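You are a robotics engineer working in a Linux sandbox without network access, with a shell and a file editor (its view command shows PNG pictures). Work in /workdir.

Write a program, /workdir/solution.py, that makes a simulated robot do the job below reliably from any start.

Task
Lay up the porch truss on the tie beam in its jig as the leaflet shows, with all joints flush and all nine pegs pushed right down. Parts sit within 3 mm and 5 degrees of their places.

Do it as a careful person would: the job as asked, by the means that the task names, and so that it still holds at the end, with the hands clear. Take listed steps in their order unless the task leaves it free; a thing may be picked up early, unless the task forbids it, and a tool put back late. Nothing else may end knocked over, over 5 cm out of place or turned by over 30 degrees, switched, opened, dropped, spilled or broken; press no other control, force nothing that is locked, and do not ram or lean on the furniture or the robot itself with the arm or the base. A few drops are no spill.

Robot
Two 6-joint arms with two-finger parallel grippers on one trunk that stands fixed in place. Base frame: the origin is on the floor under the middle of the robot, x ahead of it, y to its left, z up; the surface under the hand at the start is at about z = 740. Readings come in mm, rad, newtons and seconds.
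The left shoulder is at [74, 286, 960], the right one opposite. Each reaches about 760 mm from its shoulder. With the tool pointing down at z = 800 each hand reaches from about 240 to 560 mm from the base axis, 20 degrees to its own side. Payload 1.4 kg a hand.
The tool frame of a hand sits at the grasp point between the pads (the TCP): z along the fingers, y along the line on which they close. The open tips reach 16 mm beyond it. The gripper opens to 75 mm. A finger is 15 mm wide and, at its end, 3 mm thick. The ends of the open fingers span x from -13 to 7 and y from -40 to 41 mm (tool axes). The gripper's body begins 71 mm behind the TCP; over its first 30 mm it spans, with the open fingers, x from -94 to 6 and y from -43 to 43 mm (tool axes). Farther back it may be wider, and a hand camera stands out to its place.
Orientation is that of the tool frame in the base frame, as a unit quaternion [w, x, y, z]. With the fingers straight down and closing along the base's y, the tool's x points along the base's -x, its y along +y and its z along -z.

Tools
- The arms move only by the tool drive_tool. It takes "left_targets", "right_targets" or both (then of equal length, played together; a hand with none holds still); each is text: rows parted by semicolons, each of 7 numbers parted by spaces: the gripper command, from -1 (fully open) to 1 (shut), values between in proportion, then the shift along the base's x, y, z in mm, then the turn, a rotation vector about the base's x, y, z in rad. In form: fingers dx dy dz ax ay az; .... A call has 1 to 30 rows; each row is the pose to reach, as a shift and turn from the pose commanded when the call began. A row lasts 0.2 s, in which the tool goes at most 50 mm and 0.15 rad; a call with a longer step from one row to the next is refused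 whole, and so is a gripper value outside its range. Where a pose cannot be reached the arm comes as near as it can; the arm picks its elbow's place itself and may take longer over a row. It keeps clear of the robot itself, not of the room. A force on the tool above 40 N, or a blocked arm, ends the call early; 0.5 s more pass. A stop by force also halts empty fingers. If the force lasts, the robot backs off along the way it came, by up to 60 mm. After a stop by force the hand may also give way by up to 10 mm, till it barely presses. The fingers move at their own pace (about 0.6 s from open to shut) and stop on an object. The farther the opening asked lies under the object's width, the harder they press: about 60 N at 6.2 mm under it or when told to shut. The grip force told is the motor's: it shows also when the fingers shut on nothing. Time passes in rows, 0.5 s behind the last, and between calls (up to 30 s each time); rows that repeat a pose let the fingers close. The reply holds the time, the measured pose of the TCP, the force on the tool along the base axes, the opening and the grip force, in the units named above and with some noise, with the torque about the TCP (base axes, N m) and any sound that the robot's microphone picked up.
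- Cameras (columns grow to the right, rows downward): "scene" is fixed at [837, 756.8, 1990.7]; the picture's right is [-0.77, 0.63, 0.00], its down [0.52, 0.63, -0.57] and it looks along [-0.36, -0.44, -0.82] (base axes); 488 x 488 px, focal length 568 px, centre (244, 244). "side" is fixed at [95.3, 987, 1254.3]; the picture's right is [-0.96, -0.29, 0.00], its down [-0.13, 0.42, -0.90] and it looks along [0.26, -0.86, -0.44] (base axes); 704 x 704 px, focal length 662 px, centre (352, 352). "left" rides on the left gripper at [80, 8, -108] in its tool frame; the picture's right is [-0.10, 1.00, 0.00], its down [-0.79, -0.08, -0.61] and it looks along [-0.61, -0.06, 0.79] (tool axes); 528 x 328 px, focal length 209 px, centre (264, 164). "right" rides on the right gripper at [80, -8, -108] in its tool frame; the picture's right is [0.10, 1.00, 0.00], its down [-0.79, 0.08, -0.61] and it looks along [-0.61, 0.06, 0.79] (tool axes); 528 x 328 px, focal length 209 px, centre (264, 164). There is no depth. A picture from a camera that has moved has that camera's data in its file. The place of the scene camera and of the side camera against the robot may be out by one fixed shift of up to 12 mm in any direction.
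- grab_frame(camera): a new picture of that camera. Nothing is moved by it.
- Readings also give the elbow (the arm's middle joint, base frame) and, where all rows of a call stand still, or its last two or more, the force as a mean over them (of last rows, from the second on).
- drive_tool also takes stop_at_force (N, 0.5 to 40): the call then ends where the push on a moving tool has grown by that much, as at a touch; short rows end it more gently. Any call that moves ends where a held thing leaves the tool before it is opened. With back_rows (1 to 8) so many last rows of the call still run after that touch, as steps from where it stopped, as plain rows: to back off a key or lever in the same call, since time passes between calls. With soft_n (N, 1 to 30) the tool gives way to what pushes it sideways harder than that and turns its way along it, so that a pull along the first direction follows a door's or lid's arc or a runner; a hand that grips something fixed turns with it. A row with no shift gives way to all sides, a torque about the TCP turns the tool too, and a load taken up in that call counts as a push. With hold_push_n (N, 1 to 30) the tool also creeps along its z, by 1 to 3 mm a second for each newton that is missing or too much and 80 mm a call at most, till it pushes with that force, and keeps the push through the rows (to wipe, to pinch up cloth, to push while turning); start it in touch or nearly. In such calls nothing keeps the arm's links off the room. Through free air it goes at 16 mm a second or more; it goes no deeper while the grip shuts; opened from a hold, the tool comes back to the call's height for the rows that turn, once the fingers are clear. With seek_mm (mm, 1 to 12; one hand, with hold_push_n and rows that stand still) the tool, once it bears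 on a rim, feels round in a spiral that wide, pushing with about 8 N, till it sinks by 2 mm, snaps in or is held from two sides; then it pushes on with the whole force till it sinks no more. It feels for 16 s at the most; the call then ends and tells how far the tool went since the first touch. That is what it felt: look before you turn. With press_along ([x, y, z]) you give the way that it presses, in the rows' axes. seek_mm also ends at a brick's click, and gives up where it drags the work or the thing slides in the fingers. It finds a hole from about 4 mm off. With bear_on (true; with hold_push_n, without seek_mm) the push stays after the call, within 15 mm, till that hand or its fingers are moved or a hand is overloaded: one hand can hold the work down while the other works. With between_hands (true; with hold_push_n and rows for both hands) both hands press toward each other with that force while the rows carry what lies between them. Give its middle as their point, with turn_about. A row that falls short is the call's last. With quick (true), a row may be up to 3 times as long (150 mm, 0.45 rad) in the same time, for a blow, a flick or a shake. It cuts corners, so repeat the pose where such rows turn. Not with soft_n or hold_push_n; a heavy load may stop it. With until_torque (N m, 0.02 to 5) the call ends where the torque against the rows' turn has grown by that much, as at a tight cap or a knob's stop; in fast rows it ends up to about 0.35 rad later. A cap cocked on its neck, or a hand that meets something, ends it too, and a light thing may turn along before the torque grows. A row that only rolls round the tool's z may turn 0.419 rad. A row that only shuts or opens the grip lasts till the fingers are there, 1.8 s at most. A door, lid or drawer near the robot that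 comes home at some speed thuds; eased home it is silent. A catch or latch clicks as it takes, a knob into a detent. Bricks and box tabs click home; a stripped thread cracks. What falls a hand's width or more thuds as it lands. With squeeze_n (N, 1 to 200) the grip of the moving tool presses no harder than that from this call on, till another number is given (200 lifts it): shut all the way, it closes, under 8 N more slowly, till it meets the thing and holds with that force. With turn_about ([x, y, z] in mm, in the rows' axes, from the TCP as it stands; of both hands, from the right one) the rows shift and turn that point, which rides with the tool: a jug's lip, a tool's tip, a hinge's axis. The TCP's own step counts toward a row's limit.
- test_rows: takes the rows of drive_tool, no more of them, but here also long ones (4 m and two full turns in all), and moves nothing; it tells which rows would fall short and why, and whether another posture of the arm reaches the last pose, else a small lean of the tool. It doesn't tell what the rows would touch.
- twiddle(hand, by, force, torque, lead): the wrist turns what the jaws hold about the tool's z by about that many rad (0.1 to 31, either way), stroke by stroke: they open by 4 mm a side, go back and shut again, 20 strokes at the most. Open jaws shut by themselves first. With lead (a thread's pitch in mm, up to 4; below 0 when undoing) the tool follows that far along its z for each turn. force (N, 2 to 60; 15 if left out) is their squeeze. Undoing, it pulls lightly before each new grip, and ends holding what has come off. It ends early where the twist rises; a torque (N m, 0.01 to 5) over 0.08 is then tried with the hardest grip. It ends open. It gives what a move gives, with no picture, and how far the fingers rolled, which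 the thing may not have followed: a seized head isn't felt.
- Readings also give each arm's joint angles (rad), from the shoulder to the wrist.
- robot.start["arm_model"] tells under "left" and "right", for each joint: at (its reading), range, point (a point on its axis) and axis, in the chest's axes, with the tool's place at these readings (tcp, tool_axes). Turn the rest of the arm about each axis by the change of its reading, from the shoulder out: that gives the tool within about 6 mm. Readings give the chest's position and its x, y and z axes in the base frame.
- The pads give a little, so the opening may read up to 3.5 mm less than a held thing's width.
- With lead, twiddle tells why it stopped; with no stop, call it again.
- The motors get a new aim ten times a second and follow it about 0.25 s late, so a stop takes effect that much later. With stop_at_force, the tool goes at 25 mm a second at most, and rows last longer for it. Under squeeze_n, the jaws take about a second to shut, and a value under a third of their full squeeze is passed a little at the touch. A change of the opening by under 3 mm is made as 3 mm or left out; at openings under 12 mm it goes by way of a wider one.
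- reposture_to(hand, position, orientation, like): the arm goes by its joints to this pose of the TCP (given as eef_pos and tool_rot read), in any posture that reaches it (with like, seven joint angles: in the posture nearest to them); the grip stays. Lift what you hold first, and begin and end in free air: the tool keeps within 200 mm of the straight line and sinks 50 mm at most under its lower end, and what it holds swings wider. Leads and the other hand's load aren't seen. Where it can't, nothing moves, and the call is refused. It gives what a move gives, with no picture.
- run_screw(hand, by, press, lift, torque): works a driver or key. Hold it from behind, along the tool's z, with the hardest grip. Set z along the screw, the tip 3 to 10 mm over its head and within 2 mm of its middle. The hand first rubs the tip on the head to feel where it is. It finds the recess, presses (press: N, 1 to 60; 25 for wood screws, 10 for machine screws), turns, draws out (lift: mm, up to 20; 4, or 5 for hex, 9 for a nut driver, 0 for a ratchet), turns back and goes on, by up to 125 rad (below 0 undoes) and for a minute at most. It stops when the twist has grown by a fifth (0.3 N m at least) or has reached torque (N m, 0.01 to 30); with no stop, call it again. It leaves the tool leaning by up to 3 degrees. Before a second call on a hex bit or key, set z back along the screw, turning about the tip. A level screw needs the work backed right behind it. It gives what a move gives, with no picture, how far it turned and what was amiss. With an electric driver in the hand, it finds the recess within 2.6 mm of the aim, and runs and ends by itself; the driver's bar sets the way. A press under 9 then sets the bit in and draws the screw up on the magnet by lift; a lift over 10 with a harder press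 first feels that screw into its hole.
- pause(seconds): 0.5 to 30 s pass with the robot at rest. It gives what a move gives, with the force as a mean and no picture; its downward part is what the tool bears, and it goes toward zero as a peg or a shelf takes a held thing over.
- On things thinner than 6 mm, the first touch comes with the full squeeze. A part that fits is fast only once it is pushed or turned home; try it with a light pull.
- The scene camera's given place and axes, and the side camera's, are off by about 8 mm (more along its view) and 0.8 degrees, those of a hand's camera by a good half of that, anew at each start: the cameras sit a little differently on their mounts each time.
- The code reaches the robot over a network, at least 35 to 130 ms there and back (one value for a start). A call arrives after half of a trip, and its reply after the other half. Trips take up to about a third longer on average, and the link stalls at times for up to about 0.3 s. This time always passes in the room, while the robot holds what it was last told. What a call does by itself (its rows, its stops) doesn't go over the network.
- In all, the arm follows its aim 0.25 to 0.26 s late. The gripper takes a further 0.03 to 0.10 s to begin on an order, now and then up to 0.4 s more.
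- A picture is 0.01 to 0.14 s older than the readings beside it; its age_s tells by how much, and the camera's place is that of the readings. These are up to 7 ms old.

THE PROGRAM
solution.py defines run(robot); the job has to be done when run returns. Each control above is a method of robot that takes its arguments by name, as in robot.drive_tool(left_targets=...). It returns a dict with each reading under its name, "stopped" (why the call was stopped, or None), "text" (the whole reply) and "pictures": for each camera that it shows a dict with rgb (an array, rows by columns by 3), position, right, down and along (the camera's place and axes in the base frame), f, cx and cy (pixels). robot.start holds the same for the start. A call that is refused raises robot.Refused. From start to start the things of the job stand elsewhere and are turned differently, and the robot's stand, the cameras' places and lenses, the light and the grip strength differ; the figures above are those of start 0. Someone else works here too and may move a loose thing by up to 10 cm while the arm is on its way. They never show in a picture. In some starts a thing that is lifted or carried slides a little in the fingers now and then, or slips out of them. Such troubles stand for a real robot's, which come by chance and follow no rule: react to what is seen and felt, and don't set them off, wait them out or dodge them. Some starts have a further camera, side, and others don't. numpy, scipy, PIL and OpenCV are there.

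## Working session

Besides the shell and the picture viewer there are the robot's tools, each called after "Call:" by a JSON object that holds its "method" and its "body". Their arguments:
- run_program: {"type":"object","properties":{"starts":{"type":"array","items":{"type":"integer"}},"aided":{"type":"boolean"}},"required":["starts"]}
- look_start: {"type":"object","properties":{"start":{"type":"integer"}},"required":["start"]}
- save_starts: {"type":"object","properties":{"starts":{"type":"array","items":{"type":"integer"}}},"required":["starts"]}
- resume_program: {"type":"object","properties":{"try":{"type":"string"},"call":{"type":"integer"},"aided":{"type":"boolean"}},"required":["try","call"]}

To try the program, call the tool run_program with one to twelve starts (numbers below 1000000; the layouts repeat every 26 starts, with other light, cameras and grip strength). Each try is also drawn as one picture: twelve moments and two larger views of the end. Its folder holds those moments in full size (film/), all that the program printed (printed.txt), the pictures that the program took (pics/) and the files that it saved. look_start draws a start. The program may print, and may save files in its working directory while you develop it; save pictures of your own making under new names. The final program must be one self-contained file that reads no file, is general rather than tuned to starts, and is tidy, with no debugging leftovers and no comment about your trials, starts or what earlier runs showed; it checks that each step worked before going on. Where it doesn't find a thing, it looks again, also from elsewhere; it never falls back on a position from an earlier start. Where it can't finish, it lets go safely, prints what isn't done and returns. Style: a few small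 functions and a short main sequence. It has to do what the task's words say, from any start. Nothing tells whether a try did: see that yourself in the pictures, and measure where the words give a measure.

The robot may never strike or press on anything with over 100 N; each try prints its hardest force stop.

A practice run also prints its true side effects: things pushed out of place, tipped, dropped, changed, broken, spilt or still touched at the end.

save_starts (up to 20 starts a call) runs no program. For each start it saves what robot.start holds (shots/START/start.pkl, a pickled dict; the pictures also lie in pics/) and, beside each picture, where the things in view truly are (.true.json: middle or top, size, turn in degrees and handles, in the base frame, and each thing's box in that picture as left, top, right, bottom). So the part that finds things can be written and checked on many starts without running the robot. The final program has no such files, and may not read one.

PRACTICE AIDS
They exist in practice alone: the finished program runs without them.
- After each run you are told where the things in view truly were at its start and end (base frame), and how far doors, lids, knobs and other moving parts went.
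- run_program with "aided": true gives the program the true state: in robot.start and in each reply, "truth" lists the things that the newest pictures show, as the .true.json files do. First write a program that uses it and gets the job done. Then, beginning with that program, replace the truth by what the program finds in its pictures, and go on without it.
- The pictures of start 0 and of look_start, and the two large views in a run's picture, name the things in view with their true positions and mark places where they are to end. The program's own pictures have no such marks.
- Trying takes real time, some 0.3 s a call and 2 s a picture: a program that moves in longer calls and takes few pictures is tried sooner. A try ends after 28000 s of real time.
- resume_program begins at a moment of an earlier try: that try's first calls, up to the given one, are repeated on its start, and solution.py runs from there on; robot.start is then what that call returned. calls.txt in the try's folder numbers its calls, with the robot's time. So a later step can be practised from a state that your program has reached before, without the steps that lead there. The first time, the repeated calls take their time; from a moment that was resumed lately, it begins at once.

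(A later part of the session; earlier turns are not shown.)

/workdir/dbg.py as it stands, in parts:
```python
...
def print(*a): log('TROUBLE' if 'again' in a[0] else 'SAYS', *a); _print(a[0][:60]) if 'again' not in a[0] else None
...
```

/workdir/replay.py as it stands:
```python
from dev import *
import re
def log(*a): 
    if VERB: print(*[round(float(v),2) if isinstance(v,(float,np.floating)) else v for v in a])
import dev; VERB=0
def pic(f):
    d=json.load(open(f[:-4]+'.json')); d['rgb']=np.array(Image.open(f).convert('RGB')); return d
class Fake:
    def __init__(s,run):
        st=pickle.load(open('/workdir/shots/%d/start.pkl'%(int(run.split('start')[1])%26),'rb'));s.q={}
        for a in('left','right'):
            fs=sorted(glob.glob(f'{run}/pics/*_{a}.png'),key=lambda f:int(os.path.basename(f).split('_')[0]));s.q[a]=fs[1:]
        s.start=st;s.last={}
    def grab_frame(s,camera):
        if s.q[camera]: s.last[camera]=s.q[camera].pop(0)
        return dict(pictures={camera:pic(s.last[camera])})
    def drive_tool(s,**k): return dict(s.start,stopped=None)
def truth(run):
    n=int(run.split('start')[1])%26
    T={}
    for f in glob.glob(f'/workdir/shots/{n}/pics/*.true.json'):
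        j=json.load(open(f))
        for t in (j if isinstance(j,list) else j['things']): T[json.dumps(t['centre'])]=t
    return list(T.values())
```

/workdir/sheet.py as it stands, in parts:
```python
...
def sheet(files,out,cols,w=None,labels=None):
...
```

Call:
{"method": "run_program", "body": {"starts": [146,147,148,149,150,151,152,153,154,155,157,158]}}

```text
start 146: the program ran to its end; ended at 906 s after 488 calls; force stops 0; side effects: none; picture: runs/033_start146/film.png
truly, at the start (base frame, mm): wide king post middle [433.0, 347.0, 755.0], turned 168.0 degrees; long rafter middle [475.0, 58.0, 755.0], turned 133.0 degrees; long rafter middle [474.0, -292.0, 755.0], turned -135.0 degrees; red strut middle [290.0, -516.0, 755.0], turned -2.0 degrees; red strut middle [409.0, -604.0, 755.0], turned 173.0 degrees; dovetailed cleat middle [533.0, 231.0, 755.0], turned -72.0 degrees; dovetailed cleat middle [603.0, 68.0, 755.0], turned -128.0 degrees; short peg middle [466.0, -450.0, 775.0], turned -70.0 degrees; short peg middle [479.0, -484.0, 775.0], turned -70.0 degrees; short peg middle [491.0, -517.0, 775.0], turned -70.0 degrees; short peg middle [500.0, -437.0, 775.0], turned -70.0 degrees; short peg middle [513.0, -471.0, 775.0], turned -70.0 degrees; short peg middle [525.0, -505.0, 775.0], turned -70.0 degrees; short peg middle [534.0, -425.0, 775.0], turned -70.0 degrees; short peg middle [547.0, -459.0, 775.0], turned -70.0 degrees; short peg middle [559.0, -493.0, 775.0], turned -70.0 degrees
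truly, at the end (base frame, mm): wide king post middle [404.0, -110.0, 764.0], turned 0.0 degrees; long rafter middle [387.0, 17.0, 764.0], turned 135.0 degrees; long rafter middle [388.0, -237.0, 764.0], turned -135.0 degrees; red strut middle [383.0, -64.0, 764.0], turned 45.0 degrees; red strut middle [382.0, -156.0, 764.0], turned -45.0 degrees; dovetailed cleat middle [397.0, 44.0, 764.0], turned -44.0 degrees; dovetailed cleat middle [397.0, -264.0, 764.0], turned -135.0 degrees; short peg middle [285.0, -340.0, 777.0], turned -115.0 degrees; short peg middle [425.0, -198.0, 777.0], turned -93.0 degrees; short peg middle [350.0, -124.0, 777.0], turned -47.0 degrees; short peg middle [500.0, -124.0, 776.0], turned -71.0 degrees; short peg middle [285.0, -110.0, 777.0], turned 154.0 degrees; short peg middle [350.0, -96.0, 776.0], turned 42.0 degrees; short peg middle [501.0, -95.0, 777.0], turned -25.0 degrees; short peg middle [426.0, -20.0, 776.0], turned -3.0 degrees; short peg middle [284.0, 120.0, 777.0], turned 44.0 degrees
The truss is laid up and pegged.

start 147: the program ran to its end; ended at 835 s after 463 calls; force stops 0; side effects: none; picture: runs/033_start147/film.png
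truly, at the start (base frame, mm): wide king post middle [351.0, 381.0, 755.0], turned 6.0 degrees; long rafter middle [416.0, 144.0, 755.0], turned 135.0 degrees; long rafter middle [416.0, -265.0, 755.0], turned -135.0 degrees; red strut middle [238.0, -505.0, 755.0], turned 0.0 degrees; red strut middle [448.0, -597.0, 755.0], turned 26.0 degrees; dovetailed cleat middle [505.0, 272.0, 755.0], turned -91.0 degrees; dovetailed cleat middle [454.0, 212.0, 755.0], turned -93.0 degrees; short peg middle [461.0, -347.0, 775.0], turned -93.0 degrees; short peg middle [459.0, -383.0, 775.0], turned -93.0 degrees; short peg middle [457.0, -418.0, 775.0], turned -93.0 degrees; short peg middle [497.0, -349.0, 775.0], turned -93.0 degrees; short peg middle [495.0, -385.0, 775.0], turned -93.0 degrees; short peg middle [493.0, -421.0, 775.0], turned -93.0 degrees; short peg middle [533.0, -351.0, 775.0], turned -93.0 degrees; short peg middle [531.0, -387.0, 775.0], turned -93.0 degrees; short peg middle [529.0, -423.0, 775.0], turned -93.0 degrees
truly, at the end (base frame, mm): wide king post middle [353.0, -60.0, 764.0], turned 0.0 degrees; long rafter middle [337.0, 67.0, 764.0], turned 135.0 degrees; long rafter middle [337.0, -187.0, 764.0], turned -135.0 degrees; red strut middle [332.0, -14.0, 764.0], turned 45.0 degrees; red strut middle [332.0, -106.0, 764.0], turned -45.0 degrees; dovetailed cleat middle [347.0, 94.0, 764.0], turned -46.0 degrees; dovetailed cleat middle [346.0, -214.0, 764.0], turned -135.0 degrees; short peg middle [235.0, -291.0, 776.0], turned -49.0 degrees; short peg middle [375.0, -149.0, 776.0], turned -94.0 degrees; short peg middle [450.0, -74.0, 776.0], turned -162.0 degrees; short peg middle [300.0, -74.0, 777.0], turned 153.0 degrees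; short peg middle [234.0, -61.0, 777.0], turned -142.0 degrees; short peg middle [450.0, -46.0, 777.0], turned -72.0 degrees; short peg middle [300.0, -46.0, 776.0], turned -141.0 degrees; short peg middle [375.0, 29.0, 777.0], turned -52.0 degrees; short peg middle [234.0, 170.0, 777.0], turned 18.0 degrees
Trying again, as the king post is not where it was.
The truss is laid up and pegged.

start 148: the program ran to its end; ended at 1084 s after 572 calls; force stops 0; side effects: none; picture: runs/033_start148/film.png
truly, at the start (base frame, mm): wide king post middle [377.0, 590.0, 755.0], turned 3.0 degrees; long rafter middle [467.0, 351.0, 755.0], turned 134.0 degrees; long rafter middle [473.0, -39.0, 755.0], turned -134.0 degrees; red strut middle [369.0, -395.0, 755.0], turned 109.0 degrees; red strut middle [619.0, -317.0, 755.0], turned 166.0 degrees; dovetailed cleat middle [545.0, 481.0, 755.0], turned -67.0 degrees; dovetailed cleat middle [459.0, 482.0, 755.0], turned -78.0 degrees; short peg middle [529.0, -103.0, 775.0], turned -119.0 degrees; short peg middle [511.0, -134.0, 775.0], turned -119.0 degrees; short peg middle [494.0, -166.0, 775.0], turned -119.0 degrees; short peg middle [560.0, -121.0, 775.0], turned -119.0 degrees; short peg middle [543.0, -152.0, 775.0], turned -119.0 degrees; short peg middle [525.0, -183.0, 775.0], turned -119.0 degrees; short peg middle [592.0, -138.0, 775.0], turned -119.0 degrees; short peg middle [574.0, -170.0, 775.0], turned -119.0 degrees; short peg middle [556.0, -201.0, 775.0], turned -119.0 degrees
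truly, at the end (base frame, mm): wide king post middle [404.0, 141.0, 764.0], turned 0.0 degrees; long rafter middle [388.0, 267.0, 764.0], turned 135.0 degrees; long rafter middle [388.0, 14.0, 764.0], turned -135.0 degrees; red strut middle [383.0, 187.0, 764.0], turned 45.0 degrees; red strut middle [383.0, 95.0, 764.0], turned -45.0 degrees; dovetailed cleat middle [398.0, -13.0, 764.0], turned -135.0 degrees; dovetailed cleat middle [397.0, 294.0, 764.0], turned -45.0 degrees; short peg middle [501.0, 155.0, 777.0], turned -51.0 degrees; short peg middle [501.0, 126.0, 777.0], turned -97.0 degrees; short peg middle [285.0, -89.0, 776.0], turned 81.0 degrees; short peg middle [426.0, 229.0, 776.0], turned -162.0 degrees; short peg middle [351.0, 127.0, 776.0], turned -34.0 degrees; short peg middle [426.0, 52.0, 777.0], turned 130.0 degrees; short peg middle [285.0, 371.0, 776.0], turned -54.0 degrees; short peg middle [351.0, 154.0, 777.0], turned -120.0 degrees; short peg middle [285.0, 140.0, 776.0], turned -29.0 degrees
Trying again, as the peg rack is not where it was.
Trying again, as the peg rack is not where it was.
The truss is laid up and pegged.

start 149: the program ran to its end; ended at 865 s after 479 calls; force stops 0; side effects: none; picture: runs/033_start149/film.png
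truly, at the start (base frame, mm): wide king post middle [443.0, 428.0, 755.0], turned 17.0 degrees; long rafter middle [477.0, 145.0, 755.0], turned 131.0 degrees; long rafter middle [474.0, -254.0, 755.0], turned -135.0 degrees; red strut middle [308.0, -500.0, 755.0], turned -5.0 degrees; red strut middle [344.0, -576.0, 755.0], turned -2.0 degrees; dovetailed cleat middle [514.0, 272.0, 755.0], turned -120.0 degrees; dovetailed cleat middle [435.0, 295.0, 755.0], turned -111.0 degrees; short peg middle [447.0, -410.0, 775.0], turned -96.0 degrees; short peg middle [442.0, -446.0, 775.0], turned -96.0 degrees; short peg middle [438.0, -482.0, 775.0], turned -96.0 degrees; short peg middle [482.0, -414.0, 775.0], turned -96.0 degrees; short peg middle [478.0, -450.0, 775.0], turned -96.0 degrees; short peg middle [474.0, -486.0, 775.0], turned -96.0 degrees; short peg middle [518.0, -418.0, 775.0], turned -96.0 degrees; short peg middle [514.0, -454.0, 775.0], turned -96.0 degrees; short peg middle [510.0, -490.0, 775.0], turned -96.0 degrees
truly, at the end (base frame, mm): wide king post middle [404.0, -60.0, 764.0], turned 0.0 degrees; long rafter middle [388.0, 67.0, 764.0], turned 135.0 degrees; long rafter middle [387.0, -188.0, 764.0], turned -135.0 degrees; red strut middle [383.0, -14.0, 764.0], turned 45.0 degrees; red strut middle [382.0, -106.0, 764.0], turned -45.0 degrees; dovetailed cleat middle [396.0, -215.0, 764.0], turned -135.0 degrees; dovetailed cleat middle [398.0, 94.0, 764.0], turned -45.0 degrees; short peg middle [284.0, -291.0, 777.0], turned 16.0 degrees; short peg middle [425.0, -150.0, 776.0], turned 13.0 degrees; short peg middle [500.0, -75.0, 777.0], turned -98.0 degrees; short peg middle [351.0, -74.0, 776.0], turned 174.0 degrees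; short peg middle [285.0, -60.0, 777.0], turned -119.0 degrees; short peg middle [501.0, -47.0, 777.0], turned -29.0 degrees; short peg middle [351.0, -46.0, 777.0], turned -145.0 degrees; short peg middle [426.0, 29.0, 776.0], turned -52.0 degrees; short peg middle [285.0, 170.0, 777.0], turned -7.0 degrees
Trying again, as the left arm was stopped: stopped in row 3 (left hand): the held thing left the tool; the commanded pose is now the measured one.
The truss is laid up and pegged.

start 150: the program ran to its end; ended at 890 s after 479 calls; force stops 0; side effects: none; picture: runs/033_start150/film.png
truly, at the start (base frame, mm): wide king post middle [388.0, 406.0, 755.0], turned 169.0 degrees; long rafter middle [485.0, 125.0, 755.0], turned 134.0 degrees; long rafter middle [488.0, -239.0, 755.0], turned -131.0 degrees; red strut middle [343.0, -515.0, 755.0], turned -6.0 degrees; red strut middle [392.0, -578.0, 755.0], turned -176.0 degrees; dovetailed cleat middle [407.0, 303.0, 755.0], turned -112.0 degrees; dovetailed cleat middle [528.0, 186.0, 755.0], turned -64.0 degrees; short peg middle [501.0, -355.0, 775.0], turned -76.0 degrees; short peg middle [510.0, -390.0, 775.0], turned -76.0 degrees; short peg middle [518.0, -425.0, 775.0], turned -76.0 degrees; short peg middle [536.0, -347.0, 775.0], turned -76.0 degrees; short peg middle [545.0, -382.0, 775.0], turned -76.0 degrees; short peg middle [553.0, -417.0, 775.0], turned -76.0 degrees; short peg middle [571.0, -338.0, 775.0], turned -76.0 degrees; short peg middle [580.0, -373.0, 775.0], turned -76.0 degrees; short peg middle [588.0, -408.0, 775.0], turned -76.0 degrees
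truly, at the end (base frame, mm): wide king post middle [403.0, -60.0, 764.0], turned 0.0 degrees; long rafter middle [387.0, 67.0, 764.0], turned 135.0 degrees; long rafter middle [387.0, -187.0, 764.0], turned -135.0 degrees; red strut middle [382.0, -14.0, 764.0], turned 45.0 degrees; red strut middle [382.0, -106.0, 764.0], turned -45.0 degrees; dovetailed cleat middle [397.0, 94.0, 764.0], turned -45.0 degrees; dovetailed cleat middle [397.0, -214.0, 764.0], turned -134.0 degrees; short peg middle [284.0, -290.0, 777.0], turned -144.0 degrees; short peg middle [425.0, -149.0, 776.0], turned -31.0 degrees; short peg middle [500.0, -74.0, 776.0], turned -77.0 degrees; short peg middle [350.0, -74.0, 776.0], turned -77.0 degrees; short peg middle [284.0, -60.0, 776.0], turned -52.0 degrees; short peg middle [500.0, -46.0, 777.0], turned -9.0 degrees; short peg middle [350.0, -46.0, 777.0], turned -32.0 degrees; short peg middle [425.0, 29.0, 776.0], turned -54.0 degrees; short peg middle [284.0, 170.0, 776.0], turned 16.0 degrees
The truss is laid up and pegged.

start 151: the program ran to its end; ended at 790 s after 460 calls; force stops 0; side effects: none; picture: runs/033_start151/film.png
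truly, at the start (base frame, mm): wide king post middle [542.0, 429.0, 755.0], turned 10.0 degrees; long rafter middle [481.0, 132.0, 755.0], turned 131.0 degrees; long rafter middle [466.0, -265.0, 755.0], turned -135.0 degrees; red strut middle [381.0, -526.0, 755.0], turned -84.0 degrees; red strut middle [262.0, -581.0, 755.0], turned 33.0 degrees; dovetailed cleat middle [407.0, 326.0, 755.0], turned -107.0 degrees; dovetailed cleat middle [529.0, 271.0, 755.0], turned -88.0 degrees; short peg middle [495.0, -360.0, 775.0], turned -119.0 degrees; short peg middle [478.0, -392.0, 775.0], turned -119.0 degrees; short peg middle [460.0, -423.0, 775.0], turned -119.0 degrees; short peg middle [527.0, -378.0, 775.0], turned -119.0 degrees; short peg middle [509.0, -409.0, 775.0], turned -119.0 degrees; short peg middle [492.0, -441.0, 775.0], turned -119.0 degrees; short peg middle [558.0, -396.0, 775.0], turned -119.0 degrees; short peg middle [541.0, -427.0, 775.0], turned -119.0 degrees; short peg middle [523.0, -458.0, 775.0], turned -119.0 degrees
truly, at the end (base frame, mm): wide king post middle [404.0, -60.0, 764.0], turned 0.0 degrees; long rafter middle [388.0, 68.0, 764.0], turned 135.0 degrees; long rafter middle [387.0, -188.0, 764.0], turned -135.0 degrees; red strut middle [383.0, -13.0, 764.0], turned 45.0 degrees; red strut middle [382.0, -107.0, 764.0], turned -45.0 degrees; dovetailed cleat middle [397.0, 95.0, 764.0], turned -45.0 degrees; dovetailed cleat middle [397.0, -214.0, 764.0], turned -133.0 degrees; short peg middle [351.0, -74.0, 777.0], turned -123.0 degrees; short peg middle [425.0, -150.0, 776.0], turned 81.0 degrees; short peg middle [284.0, -290.0, 776.0], turned -101.0 degrees; short peg middle [351.0, -46.0, 776.0], turned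 135.0 degrees; short peg middle [285.0, -60.0, 777.0], turned -55.0 degrees; short peg middle [500.0, -75.0, 776.0], turned -99.0 degrees; short peg middle [285.0, 170.0, 776.0], turned -52.0 degrees; short peg middle [426.0, 30.0, 777.0], turned -80.0 degrees; short peg middle [501.0, -46.0, 776.0], turned -98.0 degrees
The truss is laid up and pegged.

start 152: the program ran to its end; ended at 857 s after 450 calls; force stops 0; side effects: none; picture: runs/033_start152/film.png
truly, at the start (base frame, mm): wide king post middle [383.0, 271.0, 755.0], turned -10.0 degrees; long rafter middle [581.0, 136.0, 755.0], turned 174.0 degrees; long rafter middle [416.0, -315.0, 755.0], turned -135.0 degrees; red strut middle [270.0, -518.0, 755.0], turned 9.0 degrees; red strut middle [325.0, -656.0, 755.0], turned -32.0 degrees; dovetailed cleat middle [566.0, -54.0, 755.0], turned 95.0 degrees; dovetailed cleat middle [419.0, 383.0, 755.0], turned -18.0 degrees; short peg middle [485.0, -392.0, 775.0], turned -104.0 degrees; short peg middle [476.0, -427.0, 775.0], turned -104.0 degrees; short peg middle [467.0, -462.0, 775.0], turned -104.0 degrees; short peg middle [520.0, -401.0, 775.0], turned -104.0 degrees; short peg middle [511.0, -436.0, 775.0], turned -104.0 degrees; short peg middle [502.0, -471.0, 775.0], turned -104.0 degrees; short peg middle [555.0, -410.0, 775.0], turned -104.0 degrees; short peg middle [546.0, -445.0, 775.0], turned -104.0 degrees; short peg middle [537.0, -480.0, 775.0], turned -104.0 degrees
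truly, at the end (base frame, mm): wide king post middle [354.0, -110.0, 764.0], turned 0.0 degrees; long rafter middle [338.0, 17.0, 764.0], turned 135.0 degrees; long rafter middle [337.0, -238.0, 764.0], turned -135.0 degrees; red strut middle [333.0, -64.0, 764.0], turned 45.0 degrees; red strut middle [332.0, -157.0, 764.0], turned -45.0 degrees; dovetailed cleat middle [347.0, -265.0, 764.0], turned -135.0 degrees; dovetailed cleat middle [347.0, 44.0, 764.0], turned -44.0 degrees; short peg middle [234.0, -341.0, 777.0], turned -172.0 degrees; short peg middle [375.0, -200.0, 776.0], turned -37.0 degrees; short peg middle [450.0, -125.0, 776.0], turned -173.0 degrees; short peg middle [300.0, -124.0, 777.0], turned -13.0 degrees; short peg middle [235.0, -110.0, 777.0], turned 143.0 degrees; short peg middle [451.0, -96.0, 776.0], turned 121.0 degrees; short peg middle [301.0, -96.0, 777.0], turned 143.0 degrees; short peg middle [375.0, -21.0, 776.0], turned -34.0 degrees; short peg middle [235.0, 120.0, 776.0], turned -15.0 degrees
The truss is laid up and pegged.

start 153: the program ran to its end; ended at 903 s after 501 calls; force stops 0; side effects: none; picture: runs/033_start153/film.png
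truly, at the start (base frame, mm): wide king post middle [475.0, 271.0, 755.0], turned 3.0 degrees; long rafter middle [438.0, 31.0, 755.0], turned 127.0 degrees; long rafter middle [416.0, -365.0, 755.0], turned -135.0 degrees; red strut middle [419.0, -678.0, 755.0], turned 24.0 degrees; red strut middle [217.0, -658.0, 755.0], turned 130.0 degrees; dovetailed cleat middle [429.0, 142.0, 755.0], turned -76.0 degrees; dovetailed cleat middle [530.0, 63.0, 755.0], turned -121.0 degrees; short peg middle [420.0, -452.0, 775.0], turned -125.0 degrees; short peg middle [399.0, -481.0, 775.0], turned -125.0 degrees; short peg middle [378.0, -511.0, 775.0], turned -125.0 degrees; short peg middle [449.0, -473.0, 775.0], turned -125.0 degrees; short peg middle [428.0, -502.0, 775.0], turned -125.0 degrees; short peg middle [408.0, -532.0, 775.0], turned -125.0 degrees; short peg middle [479.0, -494.0, 775.0], turned -125.0 degrees; short peg middle [458.0, -523.0, 775.0], turned -125.0 degrees; short peg middle [437.0, -552.0, 775.0], turned -125.0 degrees
truly, at the end (base frame, mm): wide king post middle [354.0, -160.0, 764.0], turned 0.0 degrees; long rafter middle [338.0, -33.0, 764.0], turned 135.0 degrees; long rafter middle [337.0, -288.0, 764.0], turned -135.0 degrees; red strut middle [333.0, -114.0, 764.0], turned 45.0 degrees; red strut middle [333.0, -206.0, 764.0], turned -46.0 degrees; dovetailed cleat middle [348.0, -6.0, 764.0], turned -46.0 degrees; dovetailed cleat middle [347.0, -314.0, 764.0], turned -135.0 degrees; short peg middle [301.0, -174.0, 776.0], turned 166.0 degrees; short peg middle [375.0, -250.0, 777.0], turned -149.0 degrees; short peg middle [234.0, -391.0, 777.0], turned -59.0 degrees; short peg middle [302.0, -146.0, 777.0], turned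 -171.0 degrees; short peg middle [235.0, -160.0, 776.0], turned -125.0 degrees; short peg middle [451.0, -175.0, 777.0], turned 144.0 degrees; short peg middle [236.0, 70.0, 777.0], turned -148.0 degrees; short peg middle [376.0, -70.0, 776.0], turned 145.0 degrees; short peg middle [451.0, -146.0, 776.0], turned -56.0 degrees
The truss is laid up and pegged.

start 154: the program ran to its end; ended at 917 s after 502 calls; force stops 0; side effects: none; picture: runs/033_start154/film.png
truly, at the start (base frame, mm): wide king post middle [359.0, 279.0, 755.0], turned -6.0 degrees; long rafter middle [487.0, 66.0, 755.0], turned 138.0 degrees; long rafter middle [493.0, -345.0, 755.0], turned -138.0 degrees; red strut middle [527.0, -703.0, 755.0], turned 11.0 degrees; red strut middle [335.0, -591.0, 755.0], turned -34.0 degrees; dovetailed cleat middle [553.0, 166.0, 755.0], turned -78.0 degrees; dovetailed cleat middle [458.0, 185.0, 755.0], turned -98.0 degrees; short peg middle [453.0, -528.0, 775.0], turned -67.0 degrees; short peg middle [467.0, -561.0, 775.0], turned -67.0 degrees; short peg middle [482.0, -594.0, 775.0], turned -67.0 degrees; short peg middle [486.0, -513.0, 775.0], turned -67.0 degrees; short peg middle [500.0, -546.0, 775.0], turned -67.0 degrees; short peg middle [515.0, -579.0, 775.0], turned -67.0 degrees; short peg middle [519.0, -499.0, 775.0], turned -67.0 degrees; short peg middle [533.0, -532.0, 775.0], turned -67.0 degrees; short peg middle [548.0, -565.0, 775.0], turned -67.0 degrees
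truly, at the end (base frame, mm): wide king post middle [404.0, -160.0, 764.0], turned 0.0 degrees; long rafter middle [388.0, -33.0, 764.0], turned 135.0 degrees; long rafter middle [388.0, -287.0, 764.0], turned -135.0 degrees; red strut middle [383.0, -114.0, 764.0], turned 45.0 degrees; red strut middle [383.0, -206.0, 764.0], turned -45.0 degrees; dovetailed cleat middle [397.0, -315.0, 764.0], turned -137.0 degrees; dovetailed cleat middle [397.0, -6.0, 764.0], turned -44.0 degrees; short peg middle [285.0, -391.0, 777.0], turned -111.0 degrees; short peg middle [501.0, -174.0, 776.0], turned -19.0 degrees; short peg middle [501.0, -146.0, 776.0], turned 23.0 degrees; short peg middle [426.0, -249.0, 777.0], turned -179.0 degrees; short peg middle [285.0, -160.0, 777.0], turned 138.0 degrees; short peg middle [425.0, -70.0, 777.0], turned -64.0 degrees; short peg middle [351.0, -174.0, 777.0], turned -21.0 degrees; short peg middle [351.0, -146.0, 777.0], turned 0.0 degrees; short peg middle [284.0, 70.0, 777.0], turned 68.0 degrees
The truss is laid up and pegged.

start 155: the program ran to its end; ended at 821 s after 450 calls; force stops 0; side effects: none; picture: runs/033_start155/film.png
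truly, at the start (base frame, mm): wide king post middle [485.0, 444.0, 755.0], turned 29.0 degrees; long rafter middle [464.0, 159.0, 755.0], turned 131.0 degrees; long rafter middle [475.0, -246.0, 755.0], turned -132.0 degrees; red strut middle [326.0, -503.0, 755.0], turned 5.0 degrees; red strut middle [312.0, -583.0, 755.0], turned -15.0 degrees; dovetailed cleat middle [460.0, 285.0, 755.0], turned -75.0 degrees; dovetailed cleat middle [543.0, 230.0, 755.0], turned -60.0 degrees; short peg middle [467.0, -365.0, 775.0], turned -104.0 degrees; short peg middle [459.0, -400.0, 775.0], turned -104.0 degrees; short peg middle [450.0, -435.0, 775.0], turned -104.0 degrees; short peg middle [502.0, -374.0, 775.0], turned -104.0 degrees; short peg middle [493.0, -409.0, 775.0], turned -104.0 degrees; short peg middle [485.0, -444.0, 775.0], turned -104.0 degrees; short peg middle [537.0, -383.0, 775.0], turned -104.0 degrees; short peg middle [528.0, -418.0, 775.0], turned -104.0 degrees; short peg middle [520.0, -453.0, 775.0], turned -104.0 degrees
truly, at the end (base frame, mm): wide king post middle [404.0, -60.0, 764.0], turned 0.0 degrees; long rafter middle [387.0, 67.0, 764.0], turned 135.0 degrees; long rafter middle [388.0, -187.0, 764.0], turned -135.0 degrees; red strut middle [383.0, -14.0, 764.0], turned 46.0 degrees; red strut middle [382.0, -106.0, 764.0], turned -45.0 degrees; dovetailed cleat middle [397.0, 93.0, 764.0], turned -45.0 degrees; dovetailed cleat middle [397.0, -214.0, 764.0], turned -136.0 degrees; short peg middle [425.0, -149.0, 777.0], turned -170.0 degrees; short peg middle [285.0, -291.0, 777.0], turned -37.0 degrees; short peg middle [350.0, -74.0, 776.0], turned -149.0 degrees; short peg middle [285.0, -60.0, 777.0], turned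 167.0 degrees; short peg middle [500.0, -74.0, 777.0], turned -36.0 degrees; short peg middle [351.0, -46.0, 777.0], turned -78.0 degrees; short peg middle [425.0, 29.0, 777.0], turned -57.0 degrees; short peg middle [501.0, -45.0, 777.0], turned -60.0 degrees; short peg middle [285.0, 170.0, 776.0], turned -37.0 degrees
The truss is laid up and pegged.

start 157: the program ran to its end; ended at 842 s after 468 calls; force stops 0; side effects: none; picture: runs/033_start157/film.png
truly, at the start (base frame, mm): wide king post middle [416.0, 464.0, 755.0], turned -30.0 degrees; long rafter middle [466.0, 144.0, 755.0], turned 135.0 degrees; long rafter middle [466.0, -265.0, 755.0], turned -135.0 degrees; red strut middle [322.0, -472.0, 755.0], turned 15.0 degrees; red strut middle [288.0, -570.0, 755.0], turned -171.0 degrees; dovetailed cleat middle [434.0, 254.0, 755.0], turned -59.0 degrees; dovetailed cleat middle [565.0, 238.0, 755.0], turned -122.0 degrees; short peg middle [524.0, -360.0, 775.0], turned -84.0 degrees; short peg middle [528.0, -396.0, 775.0], turned -84.0 degrees; short peg middle [531.0, -432.0, 775.0], turned -84.0 degrees; short peg middle [560.0, -357.0, 775.0], turned -84.0 degrees; short peg middle [563.0, -393.0, 775.0], turned -84.0 degrees; short peg middle [567.0, -428.0, 775.0], turned -84.0 degrees; short peg middle [596.0, -353.0, 775.0], turned -84.0 degrees; short peg middle [599.0, -389.0, 775.0], turned -84.0 degrees; short peg middle [603.0, -425.0, 775.0], turned -84.0 degrees
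truly, at the end (base frame, mm): wide king post middle [404.0, -60.0, 764.0], turned 0.0 degrees; long rafter middle [388.0, 67.0, 764.0], turned 135.0 degrees; long rafter middle [388.0, -188.0, 764.0], turned -135.0 degrees; red strut middle [383.0, -14.0, 764.0], turned 45.0 degrees; red strut middle [382.0, -106.0, 764.0], turned -45.0 degrees; dovetailed cleat middle [397.0, 94.0, 764.0], turned -44.0 degrees; dovetailed cleat middle [397.0, -215.0, 764.0], turned -135.0 degrees; short peg middle [285.0, -291.0, 776.0], turned -174.0 degrees; short peg middle [426.0, -149.0, 776.0], turned -17.0 degrees; short peg middle [501.0, -75.0, 777.0], turned -61.0 degrees; short peg middle [351.0, -74.0, 776.0], turned 119.0 degrees; short peg middle [285.0, -60.0, 777.0], turned -151.0 degrees; short peg middle [351.0, -46.0, 777.0], turned -128.0 degrees; short peg middle [501.0, -46.0, 777.0], turned -84.0 degrees; short peg middle [426.0, 29.0, 777.0], turned -38.0 degrees; short peg middle [285.0, 170.0, 777.0], turned 11.0 degrees
The truss is laid up and pegged.

start 158: the program ran to its end; ended at 857 s after 491 calls; force stops 0; side effects: none; picture: runs/033_start158/film.png
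truly, at the start (base frame, mm): wide king post middle [353.0, 278.0, 755.0], turned 8.0 degrees; long rafter middle [423.0, 22.0, 755.0], turned 134.0 degrees; long rafter middle [416.0, -365.0, 755.0], turned -135.0 degrees; red strut middle [426.0, -631.0, 755.0], turned -109.0 degrees; red strut middle [288.0, -631.0, 755.0], turned 105.0 degrees; dovetailed cleat middle [447.0, 183.0, 755.0], turned -96.0 degrees; dovetailed cleat middle [463.0, 113.0, 755.0], turned -88.0 degrees; short peg middle [517.0, -473.0, 775.0], turned -96.0 degrees; short peg middle [513.0, -509.0, 775.0], turned -96.0 degrees; short peg middle [509.0, -545.0, 775.0], turned -96.0 degrees; short peg middle [552.0, -477.0, 775.0], turned -96.0 degrees; short peg middle [549.0, -513.0, 775.0], turned -96.0 degrees; short peg middle [545.0, -549.0, 775.0], turned -96.0 degrees; short peg middle [588.0, -481.0, 775.0], turned -96.0 degrees; short peg middle [584.0, -517.0, 775.0], turned -96.0 degrees; short peg middle [581.0, -553.0, 775.0], turned -96.0 degrees
truly, at the end (base frame, mm): wide king post middle [354.0, -160.0, 764.0], turned 0.0 degrees; long rafter middle [338.0, -33.0, 764.0], turned 135.0 degrees; long rafter middle [338.0, -288.0, 764.0], turned -135.0 degrees; red strut middle [333.0, -113.0, 764.0], turned 45.0 degrees; red strut middle [333.0, -207.0, 764.0], turned -46.0 degrees; dovetailed cleat middle [347.0, -6.0, 764.0], turned -45.0 degrees; dovetailed cleat middle [347.0, -314.0, 764.0], turned -135.0 degrees; short peg middle [234.0, -390.0, 777.0], turned -164.0 degrees; short peg middle [376.0, -250.0, 777.0], turned -47.0 degrees; short peg middle [451.0, -175.0, 776.0], turned -74.0 degrees; short peg middle [301.0, -174.0, 777.0], turned -164.0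 degrees; short peg middle [235.0, -160.0, 776.0], turned 39.0 degrees; short peg middle [301.0, -146.0, 777.0], turned -32.0 degrees; short peg middle [451.0, -146.0, 777.0], turned -74.0 degrees; short peg middle [376.0, -70.0, 776.0], turned 39.0 degrees; short peg middle [235.0, 70.0, 776.0], turned 39.0 degrees
The truss is laid up and pegged.
```

View /workdir/runs/033_start148/film.png

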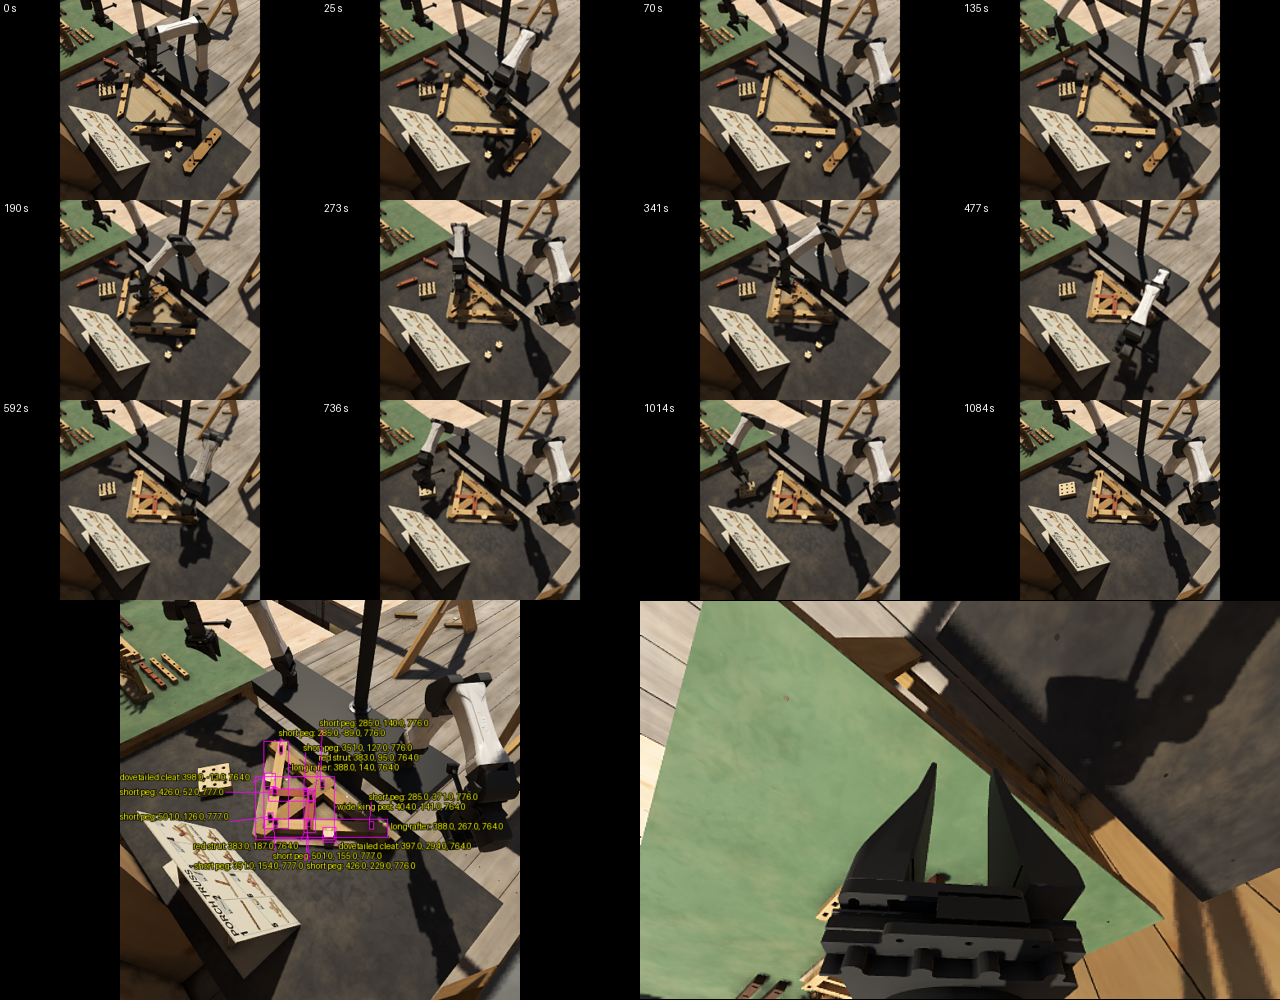

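```bash
cd /workdir && for d in runs/033_start*; do case $d in *148|*149) ;; *) rm -rf $d/pics $d/film;; esac; done; ls runs/033_start148/film; ls runs/033_start148/pics | wc -l; ls runs/033_start148/pics | head -8; cat runs/033_start148/pics/$(ls runs/033_start148/pics | grep json | tail -1); cat sheet.py; cat t28.py
```

```text
00_0s.png
01_25s.png
02_70s.png
03_135s.png
04_190s.png
05_273s.png
06_341s.png
07_477s.png
08_592s.png
09_736s.png
10_1014s.png
11_1084s.png
372
000_left.json
000_left.png
000_right.json
000_right.png
000_scene.json
000_scene.png
000_side.json
000_side.png
{"position": [229.2, -33.0, 954.7], "right": [0.6749, 0.7378, -0.0114], "down": [0.5868, -0.5273, 0.6145], "along": [0.4474, -0.4214, -0.7889], "f": 208.6, "cx": 264.0, "cy": 164.0, "age_s": 0.016}import sys
from PIL import Image,ImageDraw
def sheet(files,out,cols,w=None,labels=None):
    ims=[Image.open(f).convert('RGB') if isinstance(f,str) else f for f in files]
    if w: ims=[i.resize((w,int(i.height*w/i.width)),Image.LANCZOS) for i in ims]
    W=max(i.width for i in ims);H=max(i.height for i in ims)
    S=Image.new('RGB',(W*cols,H*((len(ims)+cols-1)//cols)))
    for k,i in enumerate(ims):
        S.paste(i,(k%cols*W,k//cols*H))
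        if labels: ImageDraw.Draw(S).text((k%cols*W+3,k//cols*H+3),str(labels[k]),fill=(255,255,0))
    S.save(out)
import replay,dev; from replay import *
dev.travel=lambda *a:None
_s=dev.search
def se(*a):
    r=_s(*a); print(r[1] and r[1].name,round(r[0],2),*((apply(r[2],r[1].shape.middle).round(),np.degrees(heading(r[2])).round(),r[2][2,:3]) if r[1] else ()),[os.path.basename(v)[:-4] for v in rb.last.values()],flush=True); return r
dev.search=se
for run in sys.argv[1:]:
    t0=time.time();rb=Fake(run); sc=Scene(rb)
    try: survey(sc)
    except Failure as e: print('FAILURE',e)
    print(run,int(time.time()-t0),'s', sc.jig.pose[:3,3], [a.faults[-3:] for a in sc.arms])
```

```bash
cd /workdir && cat > t30.py <<'E'
from sheet import *
import glob,re,json
R='runs/033_start148'
fs=sorted(glob.glob(R+'/film/*.png'))
print(Image.open(fs[0]).size)
W=Image.open(fs[0]).size[0]
k=W/200
ims=[Image.open(f).convert('RGB').crop((int(25*k),int(68*k),int(70*k),int(113*k))) for f in [fs[i] for i in (0,7,8,11)]]
sheet(ims,'v/rack148.png',4,300,[0,477,592,1084])
calls=[l.split() for l in open(R+'/calls.txt')]
prev=0;n=0
for c in calls:
    t=float(c[1]); n+=c[3]=='grab_frame'
    if t>600 and t-prev>9: print(c,round(t-prev),n)
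    prev=t
E
python t30.py; ls runs/033_start148/pics | grep png | tail -70 | tr '\n' ' '
```

```text
(640, 400)
['383', '729.8', 's', 'drive_tool'] 10 119
['455', '872.5', 's', 'drive_tool'] 9 143
['463', '899.0', 's', 'drive_tool'] 12 147
['483', '933.3', 's', 'drive_tool'] 10 154
403_right.png 405_right.png 407_right.png 413_right.png 415_right.png 417_right.png 423_right.png 425_right.png 427_right.png 429_right.png 434_right.png 436_right.png 438_right.png 444_right.png 448_left.png 451_left.png 453_left.png 457_left.png 459_left.png 461_left.png 467_left.png 472_right.png 474_right.png 476_right.png 482_right.png 484_right.png 486_right.png 492_right.png 494_right.png 496_right.png 499_right.png 501_right.png 503_right.png 505_right.png 507_right.png 509_right.png 511_right.png 513_right.png 518_right.png 520_right.png 522_right.png 528_right.png 530_right.png 532_right.png 534_right.png 538_right.png 540_right.png 542_right.png 548_right.png 554_left.png 556_left.png 558_left.png 562_left.png 564_left.png 566_left.png 572_left.png 577_right.png 579_right.png 582_right.png 588_right.png 590_right.png 592_right.png 598_right.png 600_right.png 602_right.png 604_right.png 609_right.png 612_right.png 614_right.png 620_right.png 
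```

View /workdir/v/rack148.png

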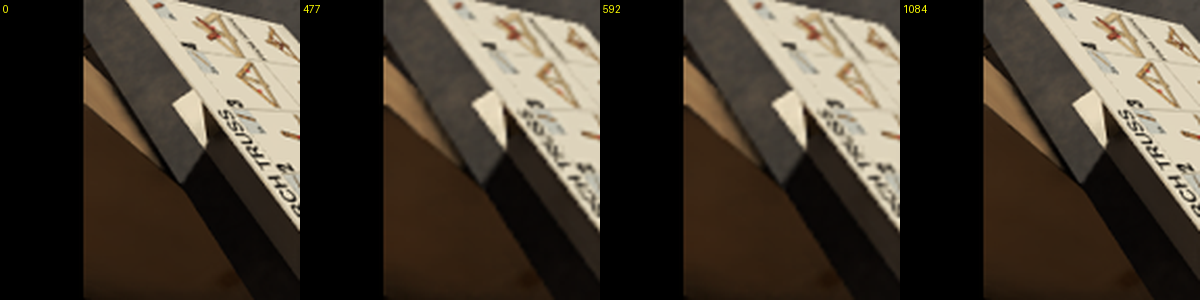

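```bash
cd /workdir && cat > t30.py <<'E'
from sheet import *
import glob
R='runs/033_start148'
fs=sorted(glob.glob(R+'/film/*.png'))
ims=[Image.open(f).convert('RGB').crop((160,145,272,215)) for f in [fs[i] for i in (0,8,11)]]
ns=(494,496,499,501,503,505,507,509,511)
sheet(ims+[f'{R}/pics/{n}_right.png' for n in ns],'v/rack148.png',3,460,['0 s','592 s','1084 s',*ns])
E
python t30.py
```

```text
(no output)
```

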